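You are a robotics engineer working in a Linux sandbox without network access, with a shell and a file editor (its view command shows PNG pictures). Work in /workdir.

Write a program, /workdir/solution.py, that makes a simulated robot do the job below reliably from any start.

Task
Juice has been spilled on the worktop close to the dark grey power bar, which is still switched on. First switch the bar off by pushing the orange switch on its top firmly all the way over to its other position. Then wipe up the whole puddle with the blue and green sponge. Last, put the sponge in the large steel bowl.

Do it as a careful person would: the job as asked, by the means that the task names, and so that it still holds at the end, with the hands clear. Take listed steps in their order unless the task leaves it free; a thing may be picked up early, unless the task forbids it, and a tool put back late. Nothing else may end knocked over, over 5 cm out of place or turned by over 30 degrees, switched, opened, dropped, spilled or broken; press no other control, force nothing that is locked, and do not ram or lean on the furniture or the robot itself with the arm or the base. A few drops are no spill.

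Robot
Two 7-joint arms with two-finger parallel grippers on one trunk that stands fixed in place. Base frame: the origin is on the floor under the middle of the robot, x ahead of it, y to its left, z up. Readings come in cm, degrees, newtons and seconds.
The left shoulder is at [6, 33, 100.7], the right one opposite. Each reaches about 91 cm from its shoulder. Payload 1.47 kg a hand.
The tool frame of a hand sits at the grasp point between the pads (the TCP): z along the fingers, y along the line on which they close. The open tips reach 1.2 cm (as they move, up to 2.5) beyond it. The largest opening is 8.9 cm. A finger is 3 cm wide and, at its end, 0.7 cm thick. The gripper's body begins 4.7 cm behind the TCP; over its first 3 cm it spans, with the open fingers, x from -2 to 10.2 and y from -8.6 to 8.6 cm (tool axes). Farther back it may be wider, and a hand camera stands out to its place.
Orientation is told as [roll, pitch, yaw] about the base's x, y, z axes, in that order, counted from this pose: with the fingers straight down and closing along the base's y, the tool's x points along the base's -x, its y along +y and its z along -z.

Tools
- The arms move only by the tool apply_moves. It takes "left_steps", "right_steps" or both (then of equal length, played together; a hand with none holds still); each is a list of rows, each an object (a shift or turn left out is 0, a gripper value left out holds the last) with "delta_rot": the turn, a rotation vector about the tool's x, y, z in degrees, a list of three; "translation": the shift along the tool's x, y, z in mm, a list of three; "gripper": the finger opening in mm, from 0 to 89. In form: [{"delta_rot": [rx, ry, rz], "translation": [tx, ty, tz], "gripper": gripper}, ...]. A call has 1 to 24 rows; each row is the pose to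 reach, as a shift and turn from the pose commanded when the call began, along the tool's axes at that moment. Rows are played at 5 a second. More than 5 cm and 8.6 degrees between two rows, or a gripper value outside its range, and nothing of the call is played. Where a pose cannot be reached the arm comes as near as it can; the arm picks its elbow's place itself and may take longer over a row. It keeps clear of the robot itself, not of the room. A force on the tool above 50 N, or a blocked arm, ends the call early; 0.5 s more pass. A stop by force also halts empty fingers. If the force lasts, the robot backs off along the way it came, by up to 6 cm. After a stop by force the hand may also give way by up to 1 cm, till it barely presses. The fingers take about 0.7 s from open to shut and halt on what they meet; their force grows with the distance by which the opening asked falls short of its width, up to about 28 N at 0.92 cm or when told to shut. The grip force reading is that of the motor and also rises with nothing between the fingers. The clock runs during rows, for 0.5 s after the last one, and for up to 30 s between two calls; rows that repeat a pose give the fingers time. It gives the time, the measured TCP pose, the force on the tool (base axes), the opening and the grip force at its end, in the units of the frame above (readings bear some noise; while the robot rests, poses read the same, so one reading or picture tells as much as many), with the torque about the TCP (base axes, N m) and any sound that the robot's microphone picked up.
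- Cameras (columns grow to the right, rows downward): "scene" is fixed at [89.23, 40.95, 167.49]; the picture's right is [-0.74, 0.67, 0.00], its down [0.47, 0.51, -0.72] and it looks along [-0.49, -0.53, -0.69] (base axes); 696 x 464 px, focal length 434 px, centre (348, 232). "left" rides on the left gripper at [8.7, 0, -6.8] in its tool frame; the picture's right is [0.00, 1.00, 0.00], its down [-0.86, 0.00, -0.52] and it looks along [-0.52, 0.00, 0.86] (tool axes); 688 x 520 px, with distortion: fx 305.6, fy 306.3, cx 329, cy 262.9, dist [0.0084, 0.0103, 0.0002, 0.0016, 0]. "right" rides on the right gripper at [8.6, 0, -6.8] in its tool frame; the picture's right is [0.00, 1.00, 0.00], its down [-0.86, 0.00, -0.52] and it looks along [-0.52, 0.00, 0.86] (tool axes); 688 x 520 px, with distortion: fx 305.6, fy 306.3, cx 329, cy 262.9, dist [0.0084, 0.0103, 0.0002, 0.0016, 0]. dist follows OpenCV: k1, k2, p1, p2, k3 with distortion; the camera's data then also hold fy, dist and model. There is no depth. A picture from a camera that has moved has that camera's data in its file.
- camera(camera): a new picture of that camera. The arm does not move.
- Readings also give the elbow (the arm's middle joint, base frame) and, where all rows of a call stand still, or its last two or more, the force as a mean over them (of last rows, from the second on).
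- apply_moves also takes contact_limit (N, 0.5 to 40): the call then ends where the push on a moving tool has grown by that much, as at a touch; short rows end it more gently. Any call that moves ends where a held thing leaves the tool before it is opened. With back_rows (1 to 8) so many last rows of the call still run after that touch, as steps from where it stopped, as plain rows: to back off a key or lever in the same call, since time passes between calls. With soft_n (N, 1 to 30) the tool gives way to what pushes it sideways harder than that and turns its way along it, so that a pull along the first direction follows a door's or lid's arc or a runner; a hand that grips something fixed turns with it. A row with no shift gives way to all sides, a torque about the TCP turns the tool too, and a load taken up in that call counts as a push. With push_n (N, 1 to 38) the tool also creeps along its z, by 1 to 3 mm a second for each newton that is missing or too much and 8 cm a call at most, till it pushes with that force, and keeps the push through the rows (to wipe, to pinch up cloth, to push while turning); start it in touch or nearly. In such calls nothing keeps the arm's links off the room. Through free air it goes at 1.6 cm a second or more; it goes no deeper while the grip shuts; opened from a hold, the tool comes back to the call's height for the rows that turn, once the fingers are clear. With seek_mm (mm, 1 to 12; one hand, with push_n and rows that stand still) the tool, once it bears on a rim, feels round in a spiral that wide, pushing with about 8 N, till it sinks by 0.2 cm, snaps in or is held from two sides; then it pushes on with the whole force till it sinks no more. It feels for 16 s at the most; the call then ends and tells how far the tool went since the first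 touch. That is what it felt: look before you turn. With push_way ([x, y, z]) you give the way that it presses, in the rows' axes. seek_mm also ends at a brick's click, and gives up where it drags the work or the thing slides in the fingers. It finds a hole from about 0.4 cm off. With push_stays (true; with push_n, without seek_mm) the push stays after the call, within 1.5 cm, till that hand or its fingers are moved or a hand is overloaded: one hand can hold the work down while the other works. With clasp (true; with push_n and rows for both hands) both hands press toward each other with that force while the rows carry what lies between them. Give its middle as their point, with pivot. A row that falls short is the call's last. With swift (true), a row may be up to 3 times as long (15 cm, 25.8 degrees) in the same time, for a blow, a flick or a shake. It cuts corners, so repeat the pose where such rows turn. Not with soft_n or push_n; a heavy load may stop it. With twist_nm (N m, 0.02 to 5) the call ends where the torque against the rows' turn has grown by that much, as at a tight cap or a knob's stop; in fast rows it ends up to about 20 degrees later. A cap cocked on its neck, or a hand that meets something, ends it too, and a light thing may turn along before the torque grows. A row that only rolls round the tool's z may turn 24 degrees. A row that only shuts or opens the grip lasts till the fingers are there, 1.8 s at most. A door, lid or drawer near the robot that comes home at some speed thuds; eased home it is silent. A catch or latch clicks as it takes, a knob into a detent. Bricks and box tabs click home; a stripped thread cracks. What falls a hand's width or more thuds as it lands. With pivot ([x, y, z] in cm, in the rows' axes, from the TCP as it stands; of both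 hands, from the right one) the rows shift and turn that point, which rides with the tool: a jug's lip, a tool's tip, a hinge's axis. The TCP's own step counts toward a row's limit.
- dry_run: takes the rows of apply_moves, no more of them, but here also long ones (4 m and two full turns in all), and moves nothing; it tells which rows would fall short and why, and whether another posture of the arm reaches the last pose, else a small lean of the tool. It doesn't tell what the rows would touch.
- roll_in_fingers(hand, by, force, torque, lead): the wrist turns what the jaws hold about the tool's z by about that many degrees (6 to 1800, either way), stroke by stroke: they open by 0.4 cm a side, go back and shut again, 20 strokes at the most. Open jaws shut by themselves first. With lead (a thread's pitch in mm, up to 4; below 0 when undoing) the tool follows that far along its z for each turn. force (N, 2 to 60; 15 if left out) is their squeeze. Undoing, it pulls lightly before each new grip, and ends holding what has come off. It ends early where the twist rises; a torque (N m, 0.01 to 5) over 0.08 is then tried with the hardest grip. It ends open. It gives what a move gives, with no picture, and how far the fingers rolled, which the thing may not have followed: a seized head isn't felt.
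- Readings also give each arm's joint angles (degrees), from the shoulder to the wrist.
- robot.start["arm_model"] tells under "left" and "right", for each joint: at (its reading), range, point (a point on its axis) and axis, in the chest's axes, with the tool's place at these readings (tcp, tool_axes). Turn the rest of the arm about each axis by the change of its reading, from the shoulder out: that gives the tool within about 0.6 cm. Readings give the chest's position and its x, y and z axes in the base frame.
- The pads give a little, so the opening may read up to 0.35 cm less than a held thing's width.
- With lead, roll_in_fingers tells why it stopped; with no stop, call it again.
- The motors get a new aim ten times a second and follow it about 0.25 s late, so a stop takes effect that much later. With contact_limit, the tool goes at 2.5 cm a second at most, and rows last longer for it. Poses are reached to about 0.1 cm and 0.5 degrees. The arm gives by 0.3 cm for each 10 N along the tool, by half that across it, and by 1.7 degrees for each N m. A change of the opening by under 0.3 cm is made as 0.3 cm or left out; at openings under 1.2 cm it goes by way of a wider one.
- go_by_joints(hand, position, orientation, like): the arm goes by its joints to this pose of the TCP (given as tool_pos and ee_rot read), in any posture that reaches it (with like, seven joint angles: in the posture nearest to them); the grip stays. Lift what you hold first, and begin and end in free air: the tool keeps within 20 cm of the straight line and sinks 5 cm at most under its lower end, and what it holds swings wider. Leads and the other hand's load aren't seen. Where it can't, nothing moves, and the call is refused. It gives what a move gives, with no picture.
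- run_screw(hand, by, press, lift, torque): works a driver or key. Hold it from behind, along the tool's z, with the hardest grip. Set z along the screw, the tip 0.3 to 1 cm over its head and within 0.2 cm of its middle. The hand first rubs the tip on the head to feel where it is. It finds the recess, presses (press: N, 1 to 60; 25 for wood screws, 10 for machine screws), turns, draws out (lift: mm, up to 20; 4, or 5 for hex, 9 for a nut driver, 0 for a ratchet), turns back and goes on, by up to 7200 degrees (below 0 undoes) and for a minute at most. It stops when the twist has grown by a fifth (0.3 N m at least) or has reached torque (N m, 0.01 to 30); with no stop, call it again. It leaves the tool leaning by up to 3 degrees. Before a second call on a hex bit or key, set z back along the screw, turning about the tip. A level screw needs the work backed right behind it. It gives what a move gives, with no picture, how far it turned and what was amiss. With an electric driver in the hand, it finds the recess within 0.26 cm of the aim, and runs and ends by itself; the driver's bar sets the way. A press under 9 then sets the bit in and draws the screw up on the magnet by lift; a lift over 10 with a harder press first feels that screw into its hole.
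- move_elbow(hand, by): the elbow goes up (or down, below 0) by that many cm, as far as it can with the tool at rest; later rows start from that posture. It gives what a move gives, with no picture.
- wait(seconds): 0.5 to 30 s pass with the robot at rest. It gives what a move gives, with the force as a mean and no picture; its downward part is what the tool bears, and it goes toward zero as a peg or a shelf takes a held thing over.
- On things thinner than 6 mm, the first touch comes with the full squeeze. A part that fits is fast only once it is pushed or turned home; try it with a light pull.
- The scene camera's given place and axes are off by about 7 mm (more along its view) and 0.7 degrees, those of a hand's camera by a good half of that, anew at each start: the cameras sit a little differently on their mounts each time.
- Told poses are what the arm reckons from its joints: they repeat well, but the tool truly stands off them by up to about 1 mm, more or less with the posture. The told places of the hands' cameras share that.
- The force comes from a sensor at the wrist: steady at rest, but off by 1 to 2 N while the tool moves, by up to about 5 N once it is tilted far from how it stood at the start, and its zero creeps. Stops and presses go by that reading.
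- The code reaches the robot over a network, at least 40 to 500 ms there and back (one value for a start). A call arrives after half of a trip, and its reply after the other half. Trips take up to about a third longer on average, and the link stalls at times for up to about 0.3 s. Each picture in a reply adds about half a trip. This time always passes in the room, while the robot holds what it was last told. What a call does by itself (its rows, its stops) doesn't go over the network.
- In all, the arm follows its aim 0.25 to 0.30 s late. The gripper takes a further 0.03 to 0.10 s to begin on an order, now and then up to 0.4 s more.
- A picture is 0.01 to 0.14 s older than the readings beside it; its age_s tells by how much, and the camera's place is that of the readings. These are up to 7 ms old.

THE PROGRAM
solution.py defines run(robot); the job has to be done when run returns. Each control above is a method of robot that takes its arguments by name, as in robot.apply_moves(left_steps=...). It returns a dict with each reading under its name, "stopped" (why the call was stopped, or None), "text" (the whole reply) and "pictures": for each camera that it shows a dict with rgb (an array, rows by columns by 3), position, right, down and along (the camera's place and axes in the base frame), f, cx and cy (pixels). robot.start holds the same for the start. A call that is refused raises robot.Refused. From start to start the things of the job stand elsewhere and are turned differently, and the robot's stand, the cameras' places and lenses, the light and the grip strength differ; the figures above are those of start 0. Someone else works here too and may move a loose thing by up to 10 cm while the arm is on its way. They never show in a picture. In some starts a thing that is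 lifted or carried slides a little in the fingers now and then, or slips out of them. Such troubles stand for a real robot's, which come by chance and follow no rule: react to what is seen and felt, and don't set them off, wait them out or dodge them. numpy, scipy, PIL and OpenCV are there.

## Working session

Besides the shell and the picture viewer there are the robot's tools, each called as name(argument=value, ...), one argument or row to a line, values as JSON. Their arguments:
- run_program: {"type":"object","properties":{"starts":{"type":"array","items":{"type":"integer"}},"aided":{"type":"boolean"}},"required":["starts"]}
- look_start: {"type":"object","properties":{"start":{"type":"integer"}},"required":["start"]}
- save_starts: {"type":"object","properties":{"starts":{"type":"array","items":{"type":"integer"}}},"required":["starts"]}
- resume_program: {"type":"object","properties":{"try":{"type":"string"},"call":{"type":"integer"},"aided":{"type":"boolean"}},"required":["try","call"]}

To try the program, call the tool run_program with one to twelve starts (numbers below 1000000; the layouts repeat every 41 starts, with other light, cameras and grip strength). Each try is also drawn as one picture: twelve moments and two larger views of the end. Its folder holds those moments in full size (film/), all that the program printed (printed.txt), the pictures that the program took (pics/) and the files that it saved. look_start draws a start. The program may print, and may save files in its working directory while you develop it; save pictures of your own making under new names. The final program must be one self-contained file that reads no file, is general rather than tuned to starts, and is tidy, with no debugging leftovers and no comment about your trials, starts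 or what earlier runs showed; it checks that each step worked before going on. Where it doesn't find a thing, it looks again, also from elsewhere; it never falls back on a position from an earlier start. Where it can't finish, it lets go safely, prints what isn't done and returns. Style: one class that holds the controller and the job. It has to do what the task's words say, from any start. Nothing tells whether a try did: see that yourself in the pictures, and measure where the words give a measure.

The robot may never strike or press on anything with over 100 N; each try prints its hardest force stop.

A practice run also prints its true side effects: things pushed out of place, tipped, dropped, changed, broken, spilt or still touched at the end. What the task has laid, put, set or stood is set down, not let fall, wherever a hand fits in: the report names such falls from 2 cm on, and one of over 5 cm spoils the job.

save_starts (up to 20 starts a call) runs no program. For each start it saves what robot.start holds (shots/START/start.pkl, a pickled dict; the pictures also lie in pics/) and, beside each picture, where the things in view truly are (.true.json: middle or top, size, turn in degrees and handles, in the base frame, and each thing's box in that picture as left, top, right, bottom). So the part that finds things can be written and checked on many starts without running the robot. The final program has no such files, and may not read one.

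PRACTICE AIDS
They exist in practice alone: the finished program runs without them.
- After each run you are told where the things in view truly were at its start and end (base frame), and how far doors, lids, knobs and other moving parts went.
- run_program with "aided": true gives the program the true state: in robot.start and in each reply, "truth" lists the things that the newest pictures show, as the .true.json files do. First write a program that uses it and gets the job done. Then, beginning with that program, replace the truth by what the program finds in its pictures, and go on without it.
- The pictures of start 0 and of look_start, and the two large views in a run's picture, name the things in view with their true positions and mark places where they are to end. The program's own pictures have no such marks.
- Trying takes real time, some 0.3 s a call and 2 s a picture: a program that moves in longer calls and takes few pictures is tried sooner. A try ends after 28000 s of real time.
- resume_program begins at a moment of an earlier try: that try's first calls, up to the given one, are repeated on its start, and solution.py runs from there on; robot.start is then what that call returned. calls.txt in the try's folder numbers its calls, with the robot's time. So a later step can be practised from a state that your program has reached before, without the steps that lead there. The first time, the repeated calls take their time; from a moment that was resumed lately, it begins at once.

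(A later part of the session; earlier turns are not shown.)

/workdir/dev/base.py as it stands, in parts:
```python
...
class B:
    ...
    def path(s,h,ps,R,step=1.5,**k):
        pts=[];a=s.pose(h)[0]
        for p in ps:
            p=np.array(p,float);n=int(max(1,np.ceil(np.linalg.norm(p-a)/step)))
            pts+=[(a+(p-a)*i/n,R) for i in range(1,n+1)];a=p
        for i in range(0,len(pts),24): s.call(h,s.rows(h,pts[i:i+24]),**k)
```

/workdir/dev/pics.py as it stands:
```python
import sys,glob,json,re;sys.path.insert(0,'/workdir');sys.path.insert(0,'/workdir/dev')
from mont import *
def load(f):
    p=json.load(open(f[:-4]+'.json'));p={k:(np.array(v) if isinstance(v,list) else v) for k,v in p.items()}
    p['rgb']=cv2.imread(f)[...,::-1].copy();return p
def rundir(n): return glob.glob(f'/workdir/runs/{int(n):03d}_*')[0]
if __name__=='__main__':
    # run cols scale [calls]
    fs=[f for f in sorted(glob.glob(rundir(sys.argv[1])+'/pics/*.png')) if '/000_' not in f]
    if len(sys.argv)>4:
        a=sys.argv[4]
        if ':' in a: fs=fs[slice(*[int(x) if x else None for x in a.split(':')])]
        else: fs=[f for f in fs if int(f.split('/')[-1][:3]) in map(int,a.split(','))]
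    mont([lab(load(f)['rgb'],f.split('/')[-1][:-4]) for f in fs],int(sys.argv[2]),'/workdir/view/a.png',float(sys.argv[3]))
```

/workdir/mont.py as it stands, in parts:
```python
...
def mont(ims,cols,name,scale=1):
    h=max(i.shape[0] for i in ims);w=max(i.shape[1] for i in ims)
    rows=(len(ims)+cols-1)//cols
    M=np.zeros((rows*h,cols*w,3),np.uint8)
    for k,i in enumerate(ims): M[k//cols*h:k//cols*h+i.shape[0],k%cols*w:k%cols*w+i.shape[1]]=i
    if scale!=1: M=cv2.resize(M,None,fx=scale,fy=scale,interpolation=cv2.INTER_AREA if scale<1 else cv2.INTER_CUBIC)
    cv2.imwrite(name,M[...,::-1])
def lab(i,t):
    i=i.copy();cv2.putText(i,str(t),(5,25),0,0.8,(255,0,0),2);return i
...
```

run_program(
  starts=[3,9,16,17,21,24],
)

```text
start 3: the program ran to its end; ended at 31 s after 18 calls; force stops 0; side effects: sponge was laid on the spill, not wiped over it; picture: runs/009_start3/film.png
truly, at the start (base frame, cm): power bar switch middle [60.3, 10.3, 93.9], slid to 1.0 (shut 0.0, open 1.0); sponge middle [53.7, 0.1, 91.6]; steel mixing bowl middle [47.6, -30.4, 96.2], turned 16.0 degrees; cards drawer middle [48.5, 27.7, 97.5], slid to 0.0 (shut 0.0, open 10.0)
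truly, at the end (base frame, cm): power bar switch middle [60.3, 10.3, 93.9], slid to 1.0 (shut 0.0, open 1.0); sponge middle [53.7, 0.1, 91.6]; steel mixing bowl middle [47.6, -30.4, 96.2], turned 16.0 degrees; boards drawer middle [48.5, 36.0, 97.5], slid to 0.0 (shut 0.0, open 10.0); cells drawer middle [48.5, 44.3, 97.5], slid to 0.0 (shut 0.0, open 10.0); parts chest middle [48.0, 36.0, 95.6], turned 90.0 degrees; cards drawer middle [48.5, 27.7, 97.5], slid to 0.0 (shut 0.0, open 10.0); memory card middle [51.7, 29.3, 96.1], turned 89.0 degrees; heat sinks drawer middle [48.5, 36.0, 92.0], slid to 0.0 (shut 0.0, open 10.0); sticks drawer middle [48.5, 44.3, 92.0], slid to 0.0 (shut 0.0, open 10.0); headers drawer middle [48.5, 27.7, 92.0], slid to 0.0 (shut 0.0, open 10.0); fan rotor middle [68.4, 53.3, 96.0], turned to -0.0 degrees (shut -10000000.0, open 10000000.0); system master stick middle [57.6, 18.7, 90.4], turned 102.0 degrees; fume fan middle [69.0, 53.0, 95.3], turned 65.0 degrees; cell charger middle [75.0, 29.5, 91.1], turned 90.0 degrees; card writer middle [73.5, 20.0, 91.0], turned 90.0 degrees
truly, parts that move: power bar switch slides from 0 (shut) to 10 (open) mm: 10 at the start, 10 to 10 on the way, 10 at the end; cards drawer slides from 0 (shut) to 100 (open) mm: 0 at the start, 0 to 0 on the way, 0 at the end; headers drawer slides from 0 (shut) to 100 (open) mm: 0 at the start, 0 to 0 on the way, 0 at the end; boards drawer slides from 0 (shut) to 100 (open) mm: 0 at the start, 0 to 0 on the way, 0 at the end; heat sinks drawer slides from 0 (shut) to 100 (open) mm: 0 at the start, 0 to 0 on the way, 0 at the end; cells drawer slides from 0 (shut) to 100 (open) mm: 0 at the start, 0 to 0 on the way, 0 at the end; sticks drawer slides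 from 0 (shut) to 100 (open) mm: 0 at the start, 0 to 0 on the way, 0 at the end; write button slides from 0 (shut) to 1 (open) mm: -0 at the start, -0 to -0 on the way, -0 at the end
Stopped: the power bar's switch was not found
Not done: switch the bar off; wipe up the puddle; put the sponge in the bowl

start 9: the program ran to its end; ended at 48 s after 30 calls; force stops 0; side effects: sponge was laid on the spill, not wiped over it; picture: runs/009_start9/film.png
truly, at the start (base frame, cm): power bar switch middle [70.3, 15.3, 93.9], slid to 1.0 (shut 0.0, open 1.0); sponge middle [70.7, -5.8, 91.6]; steel mixing bowl middle [63.0, -24.0, 96.2], turned 90.0 degrees
truly, at the end (base frame, cm): power bar switch middle [70.3, 14.3, 93.9], slid to 0.0 (shut 0.0, open 1.0); sponge middle [70.7, -5.8, 91.6]; steel mixing bowl middle [63.0, -24.0, 96.2], turned 90.0 degrees; parts chest middle [58.0, 41.0, 95.6], turned 90.0 degrees; cards drawer middle [58.5, 32.7, 97.5], slid to 0.0 (shut 0.0, open 10.0); system master stick middle [67.6, 23.8, 90.4], turned 102.0 degrees; small monitor middle [75.7, -56.6, 95.0], turned 93.0 degrees; monitor stand middle [75.1, -57.2, 93.4], turned 93.0 degrees
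truly, parts that move: power bar switch slides from 0 (shut) to 10 (open) mm: 10 at the start, -0 to 10 on the way, 0 at the end; cards drawer slides from 0 (shut) to 100 (open) mm: 0 at the start, 0 to 0 on the way, 0 at the end; headers drawer slides from 0 (shut) to 100 (open) mm: 0 at the start, 0 to 0 on the way, 0 at the end; write button slides from 0 (shut) to 1 (open) mm: -0 at the start, -0 to -0 on the way, -0 at the end; boards drawer slides from 0 (shut) to 100 (open) mm: 0 at the start, 0 to 0 on the way, 0 at the end; heat sinks drawer slides from 0 (shut) to 100 (open) mm: 0 at the start, 0 to 0 on the way, 0 at the end; back charger bay spring slides from 0 (shut) to 2 (open) mm: -0 at the start, -0 to -0 on the way, -0 at the end; front charger bay spring slides from 0 (shut) to 2 (open) mm: -0 at the start, -0 to -0 on the way, -0 at the end
Stopped: there is no room to take the sponge
Not done: wipe up the puddle; put the sponge in the bowl

start 16: the program ran to its end; ended at 122 s after 76 calls; force stops 0; side effects: none; picture: runs/009_start16/film.png
truly, at the start (base frame, cm): power bar switch middle [60.3, 15.3, 93.9], slid to 1.0 (shut 0.0, open 1.0); sponge middle [57.2, -5.1, 91.7]; steel mixing bowl middle [54.5, -28.6, 96.2], turned 62.0 degrees; parts chest middle [48.0, 41.0, 95.6], turned 90.0 degrees; system master stick middle [57.6, 23.8, 90.4], turned 102.0 degrees
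truly, at the end (base frame, cm): power bar switch middle [60.3, 14.4, 93.9], slid to 0.05 (shut 0.0, open 1.0); sponge middle [55.3, -29.2, 92.2]; steel mixing bowl middle [54.5, -28.6, 96.2], turned 62.0 degrees; boards drawer middle [48.5, 41.0, 97.5], slid to 0.0 (shut 0.0, open 10.0); cards drawer middle [48.5, 32.7, 97.5], slid to 0.0 (shut 0.0, open 10.0); parts chest middle [48.0, 41.0, 95.6], turned 90.0 degrees; cells drawer middle [48.5, 49.3, 97.5], slid to 0.0 (shut 0.0, open 10.0); headers drawer middle [48.5, 32.7, 92.0], slid to 0.0 (shut 0.0, open 10.0); sticks drawer middle [48.5, 49.3, 92.0], slid to 0.0 (shut 0.0, open 10.0); system master stick middle [57.6, 23.8, 90.4], turned 102.0 degrees; small monitor middle [65.7, -56.6, 95.0], turned 93.0 degrees; monitor stand middle [65.1, -57.2, 93.4], turned 93.0 degrees; pin header middle [74.2, -43.3, 90.3], turned 96.0 degrees; socket header middle [74.5, -46.8, 90.3], turned 96.0 degrees; labelled zip bag middle [75.6, -44.5, 90.3]; video adapter middle [74.1, -55.5, 90.7], turned 142.0 degrees
truly, parts that move: power bar switch slides from 0 (shut) to 10 (open) mm: 10 at the start, -0 to 10 on the way, 0.5 at the end; cards drawer slides from 0 (shut) to 100 (open) mm: 0 at the start, 0 to 0 on the way, 0 at the end; headers drawer slides from 0 (shut) to 100 (open) mm: 0 at the start, 0 to 0 on the way, 0 at the end; boards drawer slides from 0 (shut) to 100 (open) mm: 0 at the start, 0 to 0 on the way, 0 at the end; write button slides from 0 (shut) to 1 (open) mm: -0 at the start, -0 to -0 on the way, -0 at the end; heat sinks drawer slides from 0 (shut) to 100 (open) mm: 0 at the start, 0 to 0 on the way, 0 at the end; back charger bay spring slides from 0 (shut) to 2 (open) mm: -0 at the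 start, -0 to -0 on the way, -0 at the end; front charger bay spring slides from 0 (shut) to 2 (open) mm: -0 at the start, -0 to -0 on the way, -0 at the end
The job is done.

start 17: the program ran to its end; ended at 128 s after 79 calls; force stops 0; side effects: none; picture: runs/009_start17/film.png
truly, at the start (base frame, cm): power bar switch middle [65.3, 15.3, 93.9], slid to 1.0 (shut 0.0, open 1.0); sponge middle [46.5, -0.4, 91.6]; steel mixing bowl middle [58.0, -26.0, 96.2], turned -90.0 degrees; cells drawer middle [53.5, 49.3, 97.5], slid to 0.0 (shut 0.0, open 10.0); rechargeable cell middle [57.7, 49.3, 96.7], turned 90.0 degrees; boards drawer middle [53.5, 41.0, 97.5], slid to 0.0 (shut 0.0, open 10.0); sticks drawer middle [53.5, 49.3, 92.0], slid to 0.0 (shut 0.0, open 10.0); parts chest middle [53.0, 41.0, 95.6], turned 90.0 degrees; heat sinks drawer middle [53.5, 41.0, 92.0], slid to 0.0 (shut 0.0, open 10.0); cards drawer middle [53.5, 32.7, 97.5], slid to 0.0 (shut 0.0, open 10.0); memory card middle [56.7, 34.3, 96.1], turned 89.0 degrees
truly, at the end (base frame, cm): power bar switch middle [65.3, 14.3, 93.9], slid to -0.0 (shut 0.0, open 1.0); sponge middle [58.4, -26.8, 92.1]; steel mixing bowl middle [58.0, -26.0, 96.2], turned -90.0 degrees; boards drawer middle [53.5, 41.0, 97.5], slid to 0.0 (shut 0.0, open 10.0); cards drawer middle [53.5, 32.7, 97.5], slid to 0.0 (shut 0.0, open 10.0); parts chest middle [53.0, 41.0, 95.6], turned 90.0 degrees; cells drawer middle [53.5, 49.3, 97.5], slid to 0.0 (shut 0.0, open 10.0); memory card middle [56.7, 34.3, 96.1], turned 89.0 degrees; rechargeable cell middle [57.7, 49.3, 96.7], turned 90.0 degrees; heat sinks drawer middle [53.5, 41.0, 92.0], slid to 0.0 (shut 0.0, open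 10.0); headers drawer middle [53.5, 32.7, 92.0], slid to 0.0 (shut 0.0, open 10.0); sticks drawer middle [53.5, 49.3, 92.0], slid to 0.0 (shut 0.0, open 10.0); system master stick middle [62.6, 23.7, 90.4], turned 102.0 degrees; small monitor middle [70.7, -56.6, 95.0], turned 93.0 degrees; monitor stand middle [70.1, -57.3, 93.4], turned 93.0 degrees; pin header middle [79.2, -43.3, 90.3], turned 96.0 degrees
truly, parts that move: power bar switch slides from 0 (shut) to 10 (open) mm: 10 at the start, -0 to 10 on the way, -0 at the end; cells drawer slides from 0 (shut) to 100 (open) mm: 0 at the start, 0 to 0 on the way, 0 at the end; boards drawer slides from 0 (shut) to 100 (open) mm: 0 at the start, 0 to 0 on the way, 0 at the end; sticks drawer slides from 0 (shut) to 100 (open) mm: 0 at the start, 0 to 0 on the way, 0 at the end; heat sinks drawer slides from 0 (shut) to 100 (open) mm: 0 at the start, 0 to 0 on the way, 0 at the end; cards drawer slides from 0 (shut) to 100 (open) mm: 0 at the start, 0 to 0 on the way, 0 at the end; headers drawer slides from 0 (shut) to 100 (open) mm: 0 at the start, 0 to 0 on the way, 0 at the end; write button slides from 0 (shut) to 1 (open) mm: -0 at the start, -0 to -0 on the way, -0 at the end
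The job is done.

start 21: the program ran to its end; ended at 131 s after 79 calls; force stops 0; side effects: none; picture: runs/009_start21/film.png
truly, at the start (base frame, cm): power bar switch middle [70.3, 10.3, 93.9], slid to 1.0 (shut 0.0, open 1.0); sponge middle [69.4, -13.7, 91.6]; steel mixing bowl middle [54.4, -45.8, 96.2], turned 89.0 degrees; cards drawer middle [58.5, 27.7, 97.5], slid to 0.0 (shut 0.0, open 10.0); memory card middle [61.7, 26.1, 96.1], turned 85.0 degrees; memory card middle [61.7, 29.3, 96.1], turned 89.0 degrees; headers drawer middle [58.5, 27.7, 92.0], slid to 0.0 (shut 0.0, open 10.0); parts chest middle [58.0, 36.0, 95.6], turned 90.0 degrees
truly, at the end (base frame, cm): power bar switch middle [70.3, 9.3, 93.9], slid to -0.0 (shut 0.0, open 1.0); sponge middle [54.8, -46.5, 92.1]; steel mixing bowl middle [54.4, -45.8, 96.2], turned 89.0 degrees; parts chest middle [58.0, 36.0, 95.6], turned 90.0 degrees; cards drawer middle [58.5, 27.7, 97.5], slid to 0.0 (shut 0.0, open 10.0); memory card middle [61.7, 29.3, 96.1], turned 89.0 degrees; memory card middle [61.7, 26.1, 96.1], turned 85.0 degrees; headers drawer middle [58.5, 27.7, 92.0], slid to 0.0 (shut 0.0, open 10.0); system master stick middle [67.6, 18.8, 90.4], turned 102.0 degrees; small monitor middle [75.7, -61.6, 95.0], turned 93.0 degrees
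truly, parts that move: power bar switch slides from 0 (shut) to 10 (open) mm: 10 at the start, -0 to 10 on the way, -0 at the end; cards drawer slides from 0 (shut) to 100 (open) mm: 0 at the start, 0 to 0 on the way, 0 at the end; headers drawer slides from 0 (shut) to 100 (open) mm: 0 at the start, 0 to 0 on the way, 0 at the end; boards drawer slides from 0 (shut) to 100 (open) mm: 0 at the start, 0 to 0 on the way, 0 at the end; write button slides from 0 (shut) to 1 (open) mm: -0 at the start, -0 to -0 on the way, -0 at the end; heat sinks drawer slides from 0 (shut) to 100 (open) mm: 0 at the start, 0 to 0 on the way, 0 at the end; back charger bay spring slides from 0 (shut) to 2 (open) mm: -0 at the start, -0 to -0 on the way, -0 at the end; front charger bay spring slides from 0 (shut) to 2 (open) mm: -0 at the start, -0 to -0 on the way, -0 at the end
The job is done.

start 24: the program ran to its end; ended at 174 s after 145 calls; force stops 0; side effects: sponge was laid on the spill, not wiped over it; picture: runs/009_start24/film.png
truly, at the start (base frame, cm): power bar switch middle [70.3, 15.3, 93.9], slid to 1.0 (shut 0.0, open 1.0); sponge middle [63.4, 2.5, 91.6]; steel mixing bowl middle [59.6, -31.2, 96.2], turned -84.0 degrees; cards drawer middle [58.5, 32.7, 97.5], slid to 0.0 (shut 0.0, open 10.0); memory card middle [61.7, 31.1, 96.1], turned 85.0 degrees; parts chest middle [58.0, 41.0, 95.6], turned 90.0 degrees
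truly, at the end (base frame, cm): power bar switch middle [70.3, 14.3, 93.9], slid to -0.0 (shut 0.0, open 1.0); sponge middle [63.2, 2.8, 91.6]; steel mixing bowl middle [59.6, -31.2, 96.2], turned -84.0 degrees; parts chest middle [58.0, 41.0, 95.6], turned 90.0 degrees; cards drawer middle [58.5, 32.7, 97.5], slid to 0.0 (shut 0.0, open 10.0); memory card middle [61.7, 31.1, 96.1], turned 85.0 degrees; system master stick middle [67.6, 23.7, 90.4], turned 102.0 degrees; small monitor middle [75.7, -56.6, 95.0], turned 93.0 degrees; monitor stand middle [75.1, -57.3, 93.4], turned 93.0 degrees
truly, parts that move: power bar switch slides from 0 (shut) to 10 (open) mm: 10 at the start, -0 to 10 on the way, -0 at the end; cards drawer slides from 0 (shut) to 100 (open) mm: 0 at the start, 0 to 0 on the way, 0 at the end; headers drawer slides from 0 (shut) to 100 (open) mm: 0 at the start, 0 to 0 on the way, 0 at the end; boards drawer slides from 0 (shut) to 100 (open) mm: 0 at the start, 0 to 0 on the way, 0 at the end; write button slides from 0 (shut) to 1 (open) mm: -0 at the start, -0 to -0 on the way, -0 at the end; heat sinks drawer slides from 0 (shut) to 100 (open) mm: 0 at the start, 0 to 0 on the way, 0 at the end; back charger bay spring slides from 0 (shut) to 2 (open) mm: -0 at the start, -0 to -0 on the way, -0 at the end; front charger bay spring slides from 0 (shut) to 2 (open) mm: -0 at the start, -0 to -0 on the way, -0 at the end
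Stopped: the sponge keeps slipping away
Not done: wipe up the puddle; put the sponge in the bowl
```

```bash
cd /workdir; cut -c1-230 runs/009_start3/trace.txt; echo; tail -12 runs/009_start9/trace.txt | cut -c1-230; echo; sed -n 38,100p runs/009_start24/trace.txt | cut -c1-230; python dev/pics.py 9 3 0.6 2>&1 | tail -1
```

```text
  pic left 
  pic scene 
  pic right 
  = find_bar {switch=[60.7,10.2] angle=269.50 score=0.59 offset=2.25 end=[60.8,12.5]}
  = find_bar {switch=[60.7,12.3] angle=275.00 score=0.65 offset=2.25 end=[60.5,14.5]}
  = find_bar None
  t5.0 l n20 {'opening': 0} to[52.9,14.2,110.6,-35.2,18.2] at[52.89, 14.28, 110.54] F[0.1, 0.2, -0.5] w0.0/17.4 E[7.0, 33.0, 131.0]
  t6.1 l n2 {'opening': 0} to[55.3,14.4,108.6,-20.7,20.0] at[55.28, 14.42, 108.64] F[-0.2, 0.3, 0.1] w0.0/17.5 E[8.0, 32.0, 130.0]
  pic left 
  = find_bar {switch=[59.9,10.0] angle=271.50 score=0.47 offset=2.50 end=[59.9,12.5]}
  t8.0 l n5 {'opening': 0} to[56.9,15.0,108.6,-58.1,20.0] at[56.89, 15.01, 108.53] F[-0.1, 0.1, 0.0] w0.0/17.6 E[11.0, 32.0, 130.0]
  pic left 
  = find_bar {switch=[59.9,10.2] angle=283.00 score=0.48 offset=2.55 end=[59.3,12.7]}
  t10.9 l n10 {'opening': 0} to[54.2,9.0,108.6,12.1,20.0] at[54.2, 9.04, 108.64] F[0.0, 0.5, -0.2] w0.0/17.1 E[10.0, 30.0, 130.0]
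  pic left 
  = find_bar {switch=[60.1,9.9] angle=271.50 score=0.44 offset=2.35 end=[60.0,12.2]}
  t13.2 l n6 {'opening': 0} to[45.8,13.6,118.6,-26.1,20.0] at[45.8, 13.65, 118.56] F[0.2, 0.2, -0.1] w0.0/17.3 E[2.0, 36.0, 130.0]
  pic left 
  = find_bar {switch=[60.0,10.0] angle=271.50 score=0.52 offset=2.30 end=[59.9,12.3]}
  t15.7 l n4 {'opening': 0} to[54.7,12.3,108.6,-23.0,20.0] at[54.7, 12.31, 108.73] F[-0.1, 0.4, -0.1] w0.0/17.0 E[8.0, 32.0, 130.0]
  pic left 
  = find_bar {switch=[59.9,10.0] angle=283.00 score=0.47 offset=2.45 end=[59.4,12.4]}
  t17.6 l n5 {'opening': 0} to[56.9,15.0,108.6,-58.1,20.0] at[56.86, 14.99, 108.71] F[0.2, 0.1, -0.3] w0.0/17.4 E[11.0, 32.0, 130.0]
  pic left 
  = find_bar {switch=[59.9,10.3] angle=283.00 score=0.48 offset=2.45 end=[59.4,12.6]}
  t21.3 l n10 {'opening': 0} to[54.2,9.0,108.6,12.1,20.0] at[54.21, 9.07, 108.53] F[-0.1, 0.1, 0.0] w0.0/17.4 E[10.0, 30.0, 130.0]
  pic left 
  = find_bar {switch=[60.1,9.9] angle=271.50 score=0.44 offset=2.35 end=[60.0,12.3]}
  t24.2 l n10 {} to[44.0,39.0,116.7,9.0,10.0] at[43.98, 39.09, 116.7] F[-0.1, -0.4, 0.0] w0.0/17.0 E[-1.0, 38.0, 129.0]
  t28.9 r n20 {} to[40.3,-33.6,119.7,34.6,7.7] at[40.33, -33.65, 119.66] F[0.3, 0.0, -0.1] w8.88/0.1 E[-2.0, -35.0, 129.0]
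  t30.7 r n6 {} to[44.0,-39.0,116.7,-9.0,10.0] at[43.98, -39.0, 116.67] F[0.2, 0.3, -0.1] w8.88/0.1 E[-1.0, -33.0, 130.0]

  t41.1 r n20 {'opening': 0} to[62.7,-8.5,110.1,37.4,18.2] at[62.66, -8.66, 110.16] F[0.4, -1.4, -0.6] w0.0/22.8 E[16.0, -23.0, 127.0]
  t42.2 r n2 {'opening': 0} to[65.4,-7.6,108.6,23.1,20.0] at[65.41, -7.63, 108.6] F[0.2, 0.0, -0.2] w0.0/22.8 E[17.0, -21.0, 126.0]
  pic right 
  = find_sponge {place=[71.1,-5.5] angle=178.03 shape=(9.50,6.50,3.20) misfit=0.22}
  = find_bowl None
  pic scene 
  = find_bowl {place=[63.0,-23.5] score=0.45}
  = plan_grasp None
  = plan_slide None
  = plan_grasp None
  t44.7 l n1 {} to[44.0,39.0,116.7,9.0,10.0] at[44.02, 39.15, 116.45] F[0.2, 0.1, 0.0] w0.0/22.7 E[-1.0, 35.0, 129.0]
  t47.6 r n12 {} to[44.0,-39.0,116.7,-9.0,10.0] at[43.95, -38.89, 116.69] F[0.4, 0.3, -0.4] w0.0/22.6 E[1.0, -48.0, 126.0]

  t36.7 l n10 {} to[44.0,39.0,116.7,9.0,10.0] at[44.0, 39.09, 116.5] F[-0.1, -0.5, -0.3] w0.0/23.1 E[0.0, 45.0, 127.0]
# pick_up
  pic scene 
  = find_sponge {place=[62.5,2.0] angle=6.60 shape=(9.50,6.50,3.20) misfit=0.60}
  t41.8 r n20 {'opening': 0} to[57.5,-1.1,108.6,31.8,20.0] at[57.55, -1.03, 108.63] F[0.0, 0.1, 0.0] w0.0/22.9 E[14.0, -27.0, 129.0]
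  pic right 
  = find_sponge {place=[63.5,2.7] angle=6.95 shape=(9.50,6.50,3.20) misfit=0.12}
  = find_bowl None
  pic scene 
  = find_bowl {place=[58.8,-32.2] score=0.43}
  = plan_grasp {pose=[63.2,2.7,93.3,7.0,12.0] opening=8.85 squeeze=4.42 ahead=0.27 room=2.75 merit=4.91}
  t44.0 r n4 {'opening': 8.85} to[62.4,2.2,108.5,7.0,12.0] at[62.39, 2.13, 108.54] F[0.0, -0.3, 0.1] w8.88/0.0 E[22.0, -20.0, 122.0]
  pic right 
  = find_bowl None
  pic scene 
  = find_bowl {place=[58.8,-32.2] score=0.47}
  t46.1 r n4 {} to[63.2,2.7,97.8,7.0,12.0] at[63.16, 2.76, 97.85] F[-0.1, 0.0, 0.2] w8.88/0.1 E[21.0, -20.0, 122.0]
  pic right 
  = find_sponge {place=[63.5,2.6] angle=7.05 shape=(9.50,6.50,3.20) misfit=0.35}
# close_on_sponge {pose=[63.2,2.7,93.3,7.0,12.0] opening=8.85 squeeze=4.42 ahead=0.27 room=2.75 merit=4.91}
  t48.9 r n9 {'contact_limit': 5.0} to[63.2,2.7,93.3,7.0,12.0] at[63.17, 2.69, 93.25] F[0.1, 0.1, 0.1] w8.88/0.1 E[22.0, -19.0, 122.0]
  pic right 
  = find_sponge {place=[63.3,2.6] angle=6.71 shape=(9.50,6.50,3.20) misfit=0.29}
  t51.0 r n4 {'opening': 4.42} to[63.2,2.7,93.3,7.0,12.0] at[63.19, 2.63, 93.59] F[-1.6, -1.0, 3.6] w4.6/8.1 E[22.0, -19.0, 122.0]
  pic right 
  t52.8 r n4 {} to[63.2,2.7,95.8,7.0,12.0] at[63.21, 2.64, 95.6] F[0.9, -0.3, -4.4] w4.48/5.0 E[22.0, -20.0, 122.0]
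  = close_on_sponge True
# rub ([56.7,5.4,93.3,42.6,12.0],[57.6,16.7,93.3,42.6,12.0],[55.6,16.9,93.3,42.6,12.0],[54.7,5.5,93.3,42.6,12.0])
  t54.3 r n10 {} to[56.7,5.4,95.8,42.6,12.0] at[60.45, 3.82, 99.35] F[0.1, 0.0, 0.0] w4.32/0.1 E[20.0, -21.0, 124.0] stopped in row 5 (right hand): the held thing left the tool; the commanded pose is now the measured one
# pick_up
  pic scene 
  = find_sponge {place=[62.3,2.2] angle=4.63 shape=(9.50,6.50,3.20) misfit=0.41}
  t57.1 r n5 {'opening': 0} to[57.4,-0.9,108.6,32.0,20.0] at[57.47, -0.84, 108.61] F[0.2, 0.1, -0.1] w0.0/22.8 E[14.0, -27.0, 129.0]
  pic right 
  = find_sponge {place=[63.3,2.9] angle=3.56 shape=(9.50,6.50,3.20) misfit=0.06}
  = find_bowl None
  pic scene 
  = find_bowl {place=[58.8,-32.2] score=0.44}
  = plan_grasp {pose=[63.0,2.9,93.3,3.6,12.0] opening=8.85 squeeze=4.42 ahead=0.27 room=3.12 merit=4.88}
  t60.3 r n4 {'opening': 8.85} to[62.2,2.3,108.5,3.6,12.0] at[62.14, 2.34, 108.51] F[0.2, 0.1, -0.1] w8.8/0.1 E[22.0, -20.0, 122.0]
  pic right 
  = find_bowl None
  pic scene 
  = find_bowl {place=[58.8,-32.2] score=0.47}
  t62.5 r n4 {} to[63.0,2.9,97.8,3.6,12.0] at[63.01, 2.87, 97.79] F[0.2, -0.1, -0.1] w8.8/0.1 E[22.0, -20.0, 122.0]
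  pic right 
  = find_sponge {place=[63.2,2.9] angle=3.24 shape=(9.50,6.50,3.20) misfit=0.20}
# close_on_sponge {pose=[63.0,2.9,93.3,3.6,12.0] opening=8.85 squeeze=4.42 ahead=0.27 room=3.12 merit=4.88}
  t65.3 r n9 {'contact_limit': 5.0} to[63.0,2.9,93.3,3.6,12.0] at[63.04, 2.87, 93.28] F[0.0, 0.1, 0.1] w8.8/0.1 E[22.0, -20.0, 122.0]
  pic right 
  = find_sponge {place=[63.1,2.8] angle=3.93 shape=(9.50,6.50,3.20) misfit=0.18}
  t67.5 r n4 {'opening': 4.42} to[63.0,2.9,93.3,3.6,12.0] at[63.05, 2.85, 93.62] F[-1.3, -1.0, 3.4] w4.6/7.6 E[22.0, -20.0, 122.0]
  pic right 
  t69.2 r n4 {} to[63.0,2.9,95.8,3.6,12.0] at[63.06, 2.83, 95.68] F[1.9, -0.4, -4.8] w4.48/4.6 E[22.0, -20.0, 122.0]
  = close_on_sponge True
# rub ([56.7,5.4,93.3,42.6,12.0],[57.6,16.7,93.3,42.6,12.0],[55.6,16.9,93.3,42.6,12.0],[54.7,5.5,93.3,42.6,12.0])
  t70.9 r n11 {} to[56.7,5.4,95.8,42.6,12.0] at[60.74, 3.8, 99.37] F[0.5, 0.0, 0.1] w4.32/0.0 E[20.0, -21.0, 124.0] heard: thud stopped in row 5 (right hand): the held thing left the tool; the commanded pose is now the measured on
# pick_up
  pic scene 
  = find_sponge {place=[62.3,2.2] angle=3.89 shape=(9.50,6.50,3.20) misfit=0.46}
  t73.3 r n6 {'opening': 0} to[57.4,-0.9,108.6,32.0,20.0] at[57.37, -0.81, 108.61] F[0.1, 0.3, -0.1] w0.0/22.2 E[14.0, -27.0, 129.0]
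  pic right 
  = find_sponge {place=[63.3,2.9] angle=2.98 shape=(9.50,6.50,3.20) misfit=0.08}
```

```bash
cd /workdir; cat > dev/pics.py <<'E'
import sys,glob,json,re;sys.path.insert(0,'/workdir');sys.path.insert(0,'/workdir/dev')
from mont import *
def load(f):
    p=json.load(open(f[:-4]+'.json'));p={k:(np.array(v) if isinstance(v,list) else v) for k,v in p.items()}
    p['rgb']=cv2.imread(f)[...,::-1].copy();return p
def rundir(n):
    n=str(n)
    if '_' in n:
        a,b=n.split('_');return f'/workdir/runs/{int(a):03d}_start{b}'
    return glob.glob(f'/workdir/runs/{int(n):03d}_*')[0]
if __name__=='__main__':
    # run cols scale [calls]
    fs=[f for f in sorted(glob.glob(rundir(sys.argv[1])+'/pics/*.png')) if '/000_' not in f]
    if len(sys.argv)>4:
        a=sys.argv[4]
        if ':' in a: fs=fs[slice(*[int(x) if x else None for x in a.split(':')])]
        else: fs=[f for f in fs if int(f.split('/')[-1][:3]) in map(int,a.split(','))]
    mont([lab(load(f)['rgb'],f.split('/')[-1][:-4]) for f in fs],int(sys.argv[2]),'/workdir/view/a.png',float(sys.argv[3]))
E
python dev/pics.py 9_24 3 0.8 5:14; cp view/a.png view/b.png;  python dev/pics.py 9_3 2 1 0:2
```

```text
(no output)
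```

View /workdir/view/b.png

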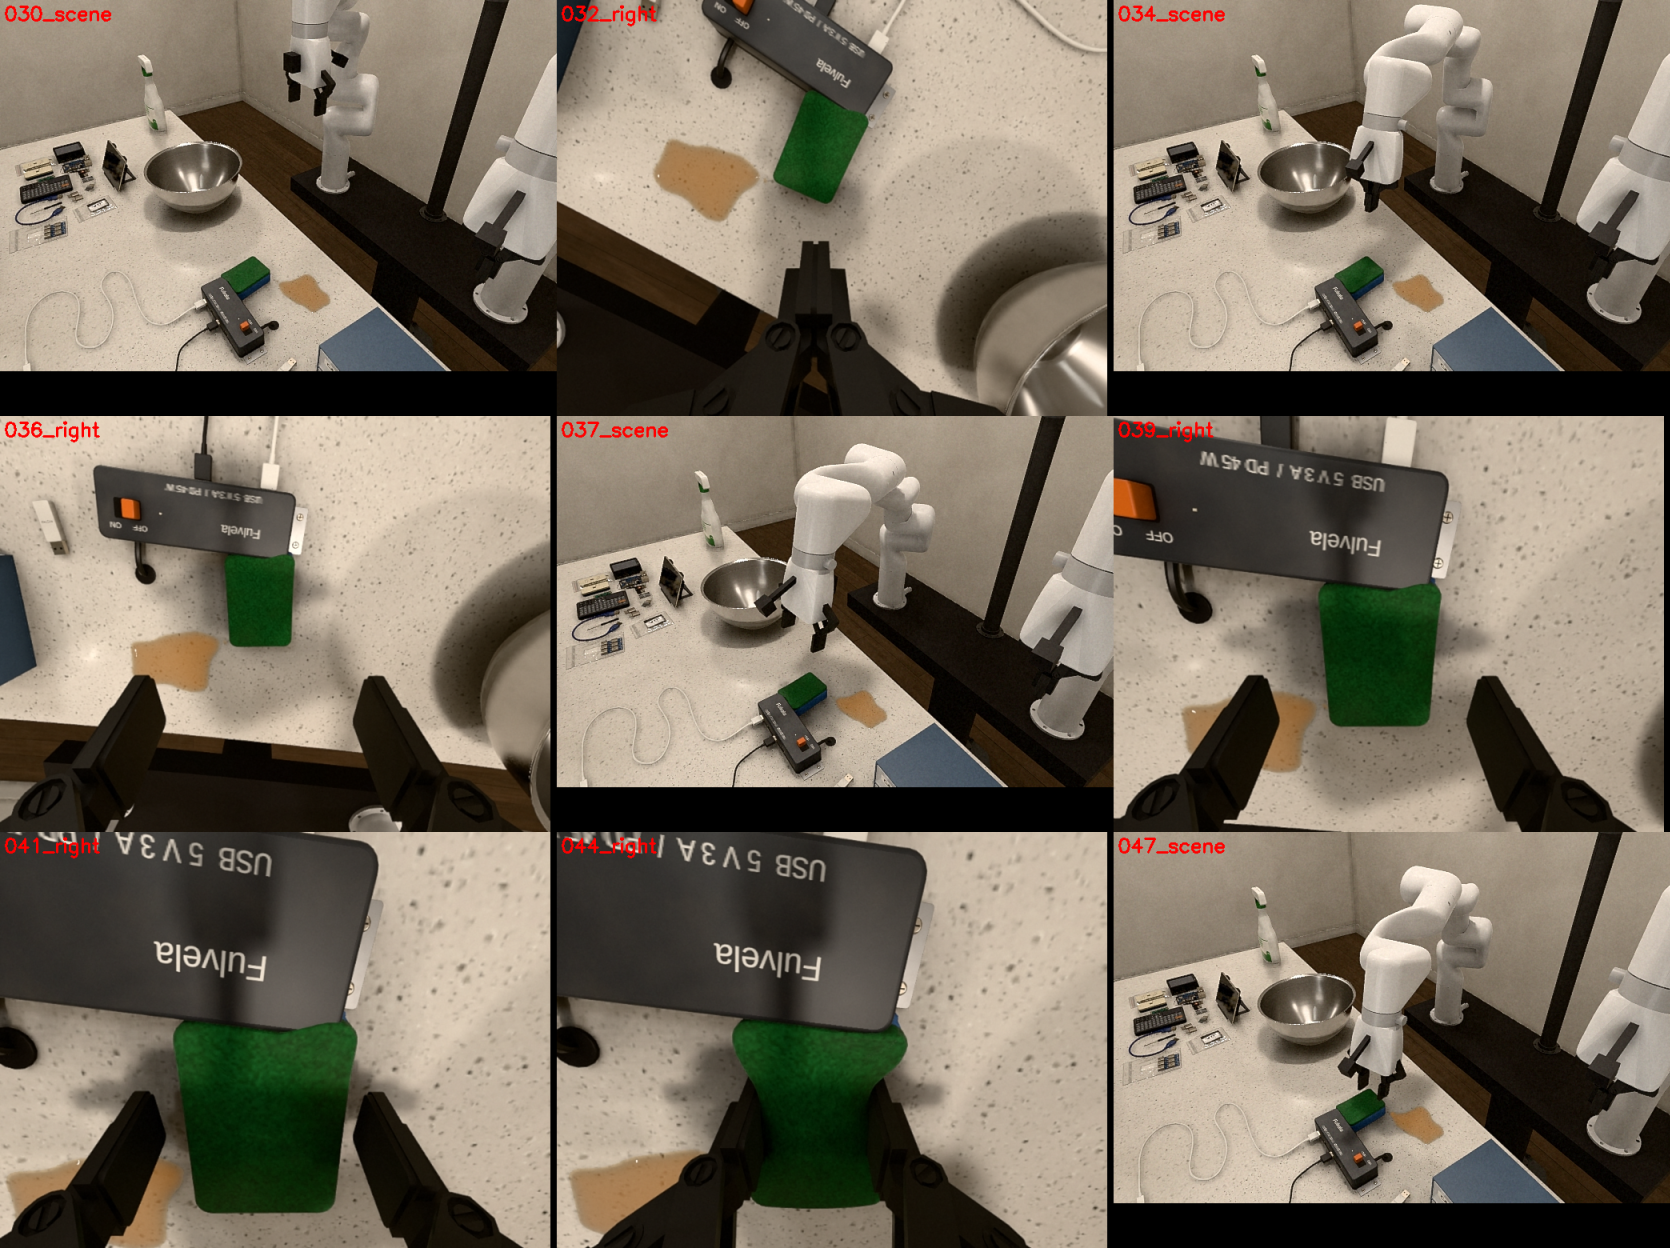

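View /workdir/view/a.png

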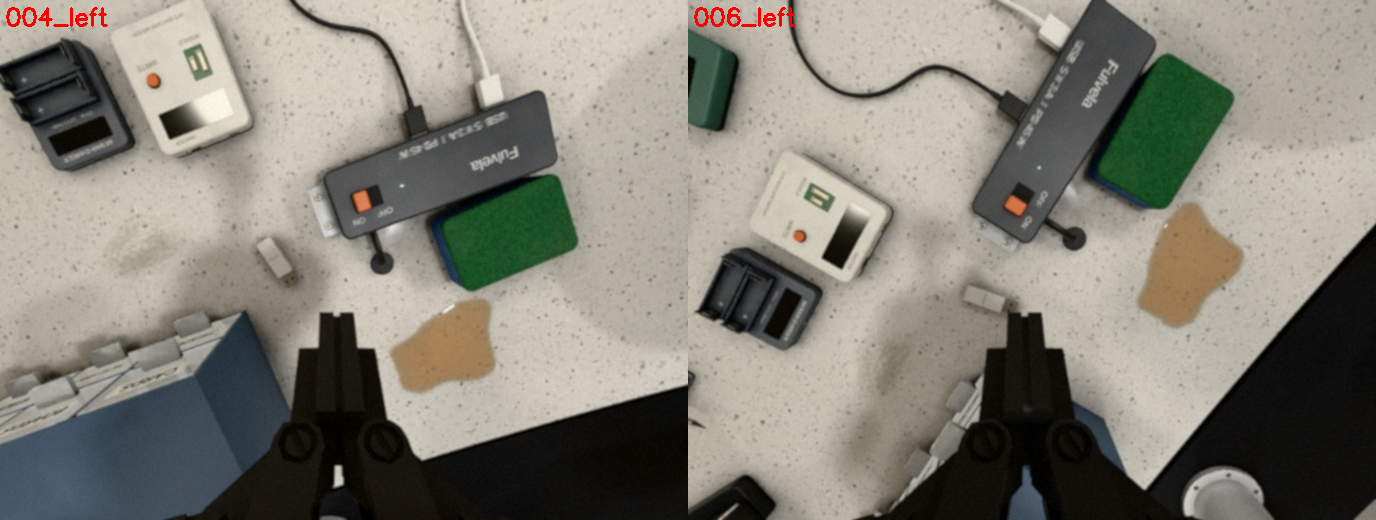

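```bash
cd /workdir; python dev/pics.py 9_9 3 0.8; cat runs/009_start9/trace.txt | cut -c1-200 | sed -n 8,30p;  grep -n "n18\|n17\|n19" runs/009_start16/trace.txt | cut -c1-200 | head -3
```

```text
  t6.2 l n3 {'opening': 0} to[65.1,16.7,108.6,-15.4,20.0] at[65.16, 16.66, 108.63] F[0.0, 0.2, 0.2] w0.0/22.7 E[16.0, 29.0, 128.0]
  pic left 
  = find_bar {switch=[70.2,15.5] angle=271.50 score=0.79 offset=2.30 end=[70.1,17.8]}
  = lamp_is_lit False
# push_switch 0.25
  t9.3 l n8 {'opening': 0} to[70.3,11.0,97.4,1.5,5.0] at[70.26, 10.97, 97.55] F[0.1, 0.1, -0.2] w0.0/23.0 E[28.0, 24.0, 119.0]
  = force [0.2,0.1,-0.2]
  t12.7 l n9 {'contact_limit': 3.0} to[70.3,11.0,94.9,1.5,5.0] at[70.29, 10.96, 95.92] F[0.0, 0.0, 0.4] w0.0/22.3 E[28.0, 24.0, 119.0] stopped in row 8 (left hand): the force on the tool changed by as
  = force [0.1,0.1,0.1]
  t14.8 l n4 {'contact_limit': 3.0} to[70.3,11.0,94.9,1.5,4.8] at[70.29, 10.98, 95.92] F[-0.1, 0.2, 0.6] w0.0/22.6 E[28.0, 24.0, 119.0] stopped in row 3 (left hand): the force on the tool changed by a
  = force [0.0,0.1,0.1]
  t17.0 l n4 {'contact_limit': 3.0} to[70.3,11.0,94.9,1.5,4.8] at[70.29, 10.98, 95.92] F[-0.2, 0.0, 0.4] w0.0/22.8 E[28.0, 24.0, 119.0] stopped in row 3 (left hand): the force on the tool changed by a
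  = force [0.0,0.0,0.0]
  t20.6 l n6 {} to[70.1,18.0,98.1,1.5,5.0] at[70.08, 17.85, 97.96] F[0.0, 0.0, -0.1] w0.0/22.7 E[26.0, 26.0, 122.0]
  t22.1 l n5 {'contact_limit': 5.0} to[70.1,18.0,96.2,1.5,5.0] at[70.1, 17.85, 96.04] F[0.0, 0.0, 0.0] w0.0/22.9 E[26.0, 26.0, 122.0]
  t26.3 l n18 {'contact_limit': 12.0} to[70.2,14.5,96.2,1.5,5.0] at[70.1, 15.5, 96.11] F[0.5, 2.2, 0.4] w0.0/22.6 E[26.0, 26.0, 121.0] stopped in row 18 (left hand): the force on the tool changed by a
  t27.7 l n4 {} to[70.1,16.3,99.1,1.6,5.1] at[70.12, 16.28, 98.98] F[0.1, 0.0, -0.1] w0.0/22.9 E[26.0, 26.0, 121.0]
  t29.7 l n7 {'opening': 0} to[64.6,17.0,108.6,-15.3,20.0] at[64.63, 17.04, 108.53] F[-0.1, -0.2, 0.1] w0.0/22.8 E[15.0, 30.0, 129.0]
  pic left 
  = find_bar {switch=[70.2,14.5] angle=271.50 score=0.85 offset=3.35 end=[70.1,17.8]}
  = lamp_is_lit False
# survey_puddle
  pic left 
23:  t25.6 l n18 {'contact_limit': 12.0} to[60.6,14.7,96.1,1.0,0.0] at[60.57, 15.51, 96.17] F[-0.3, 1.5, 0.6] w0.0/17.6 E[20.0, 26.0, 126.0] stopped in row 18 (left hand): the force on the tool change
```

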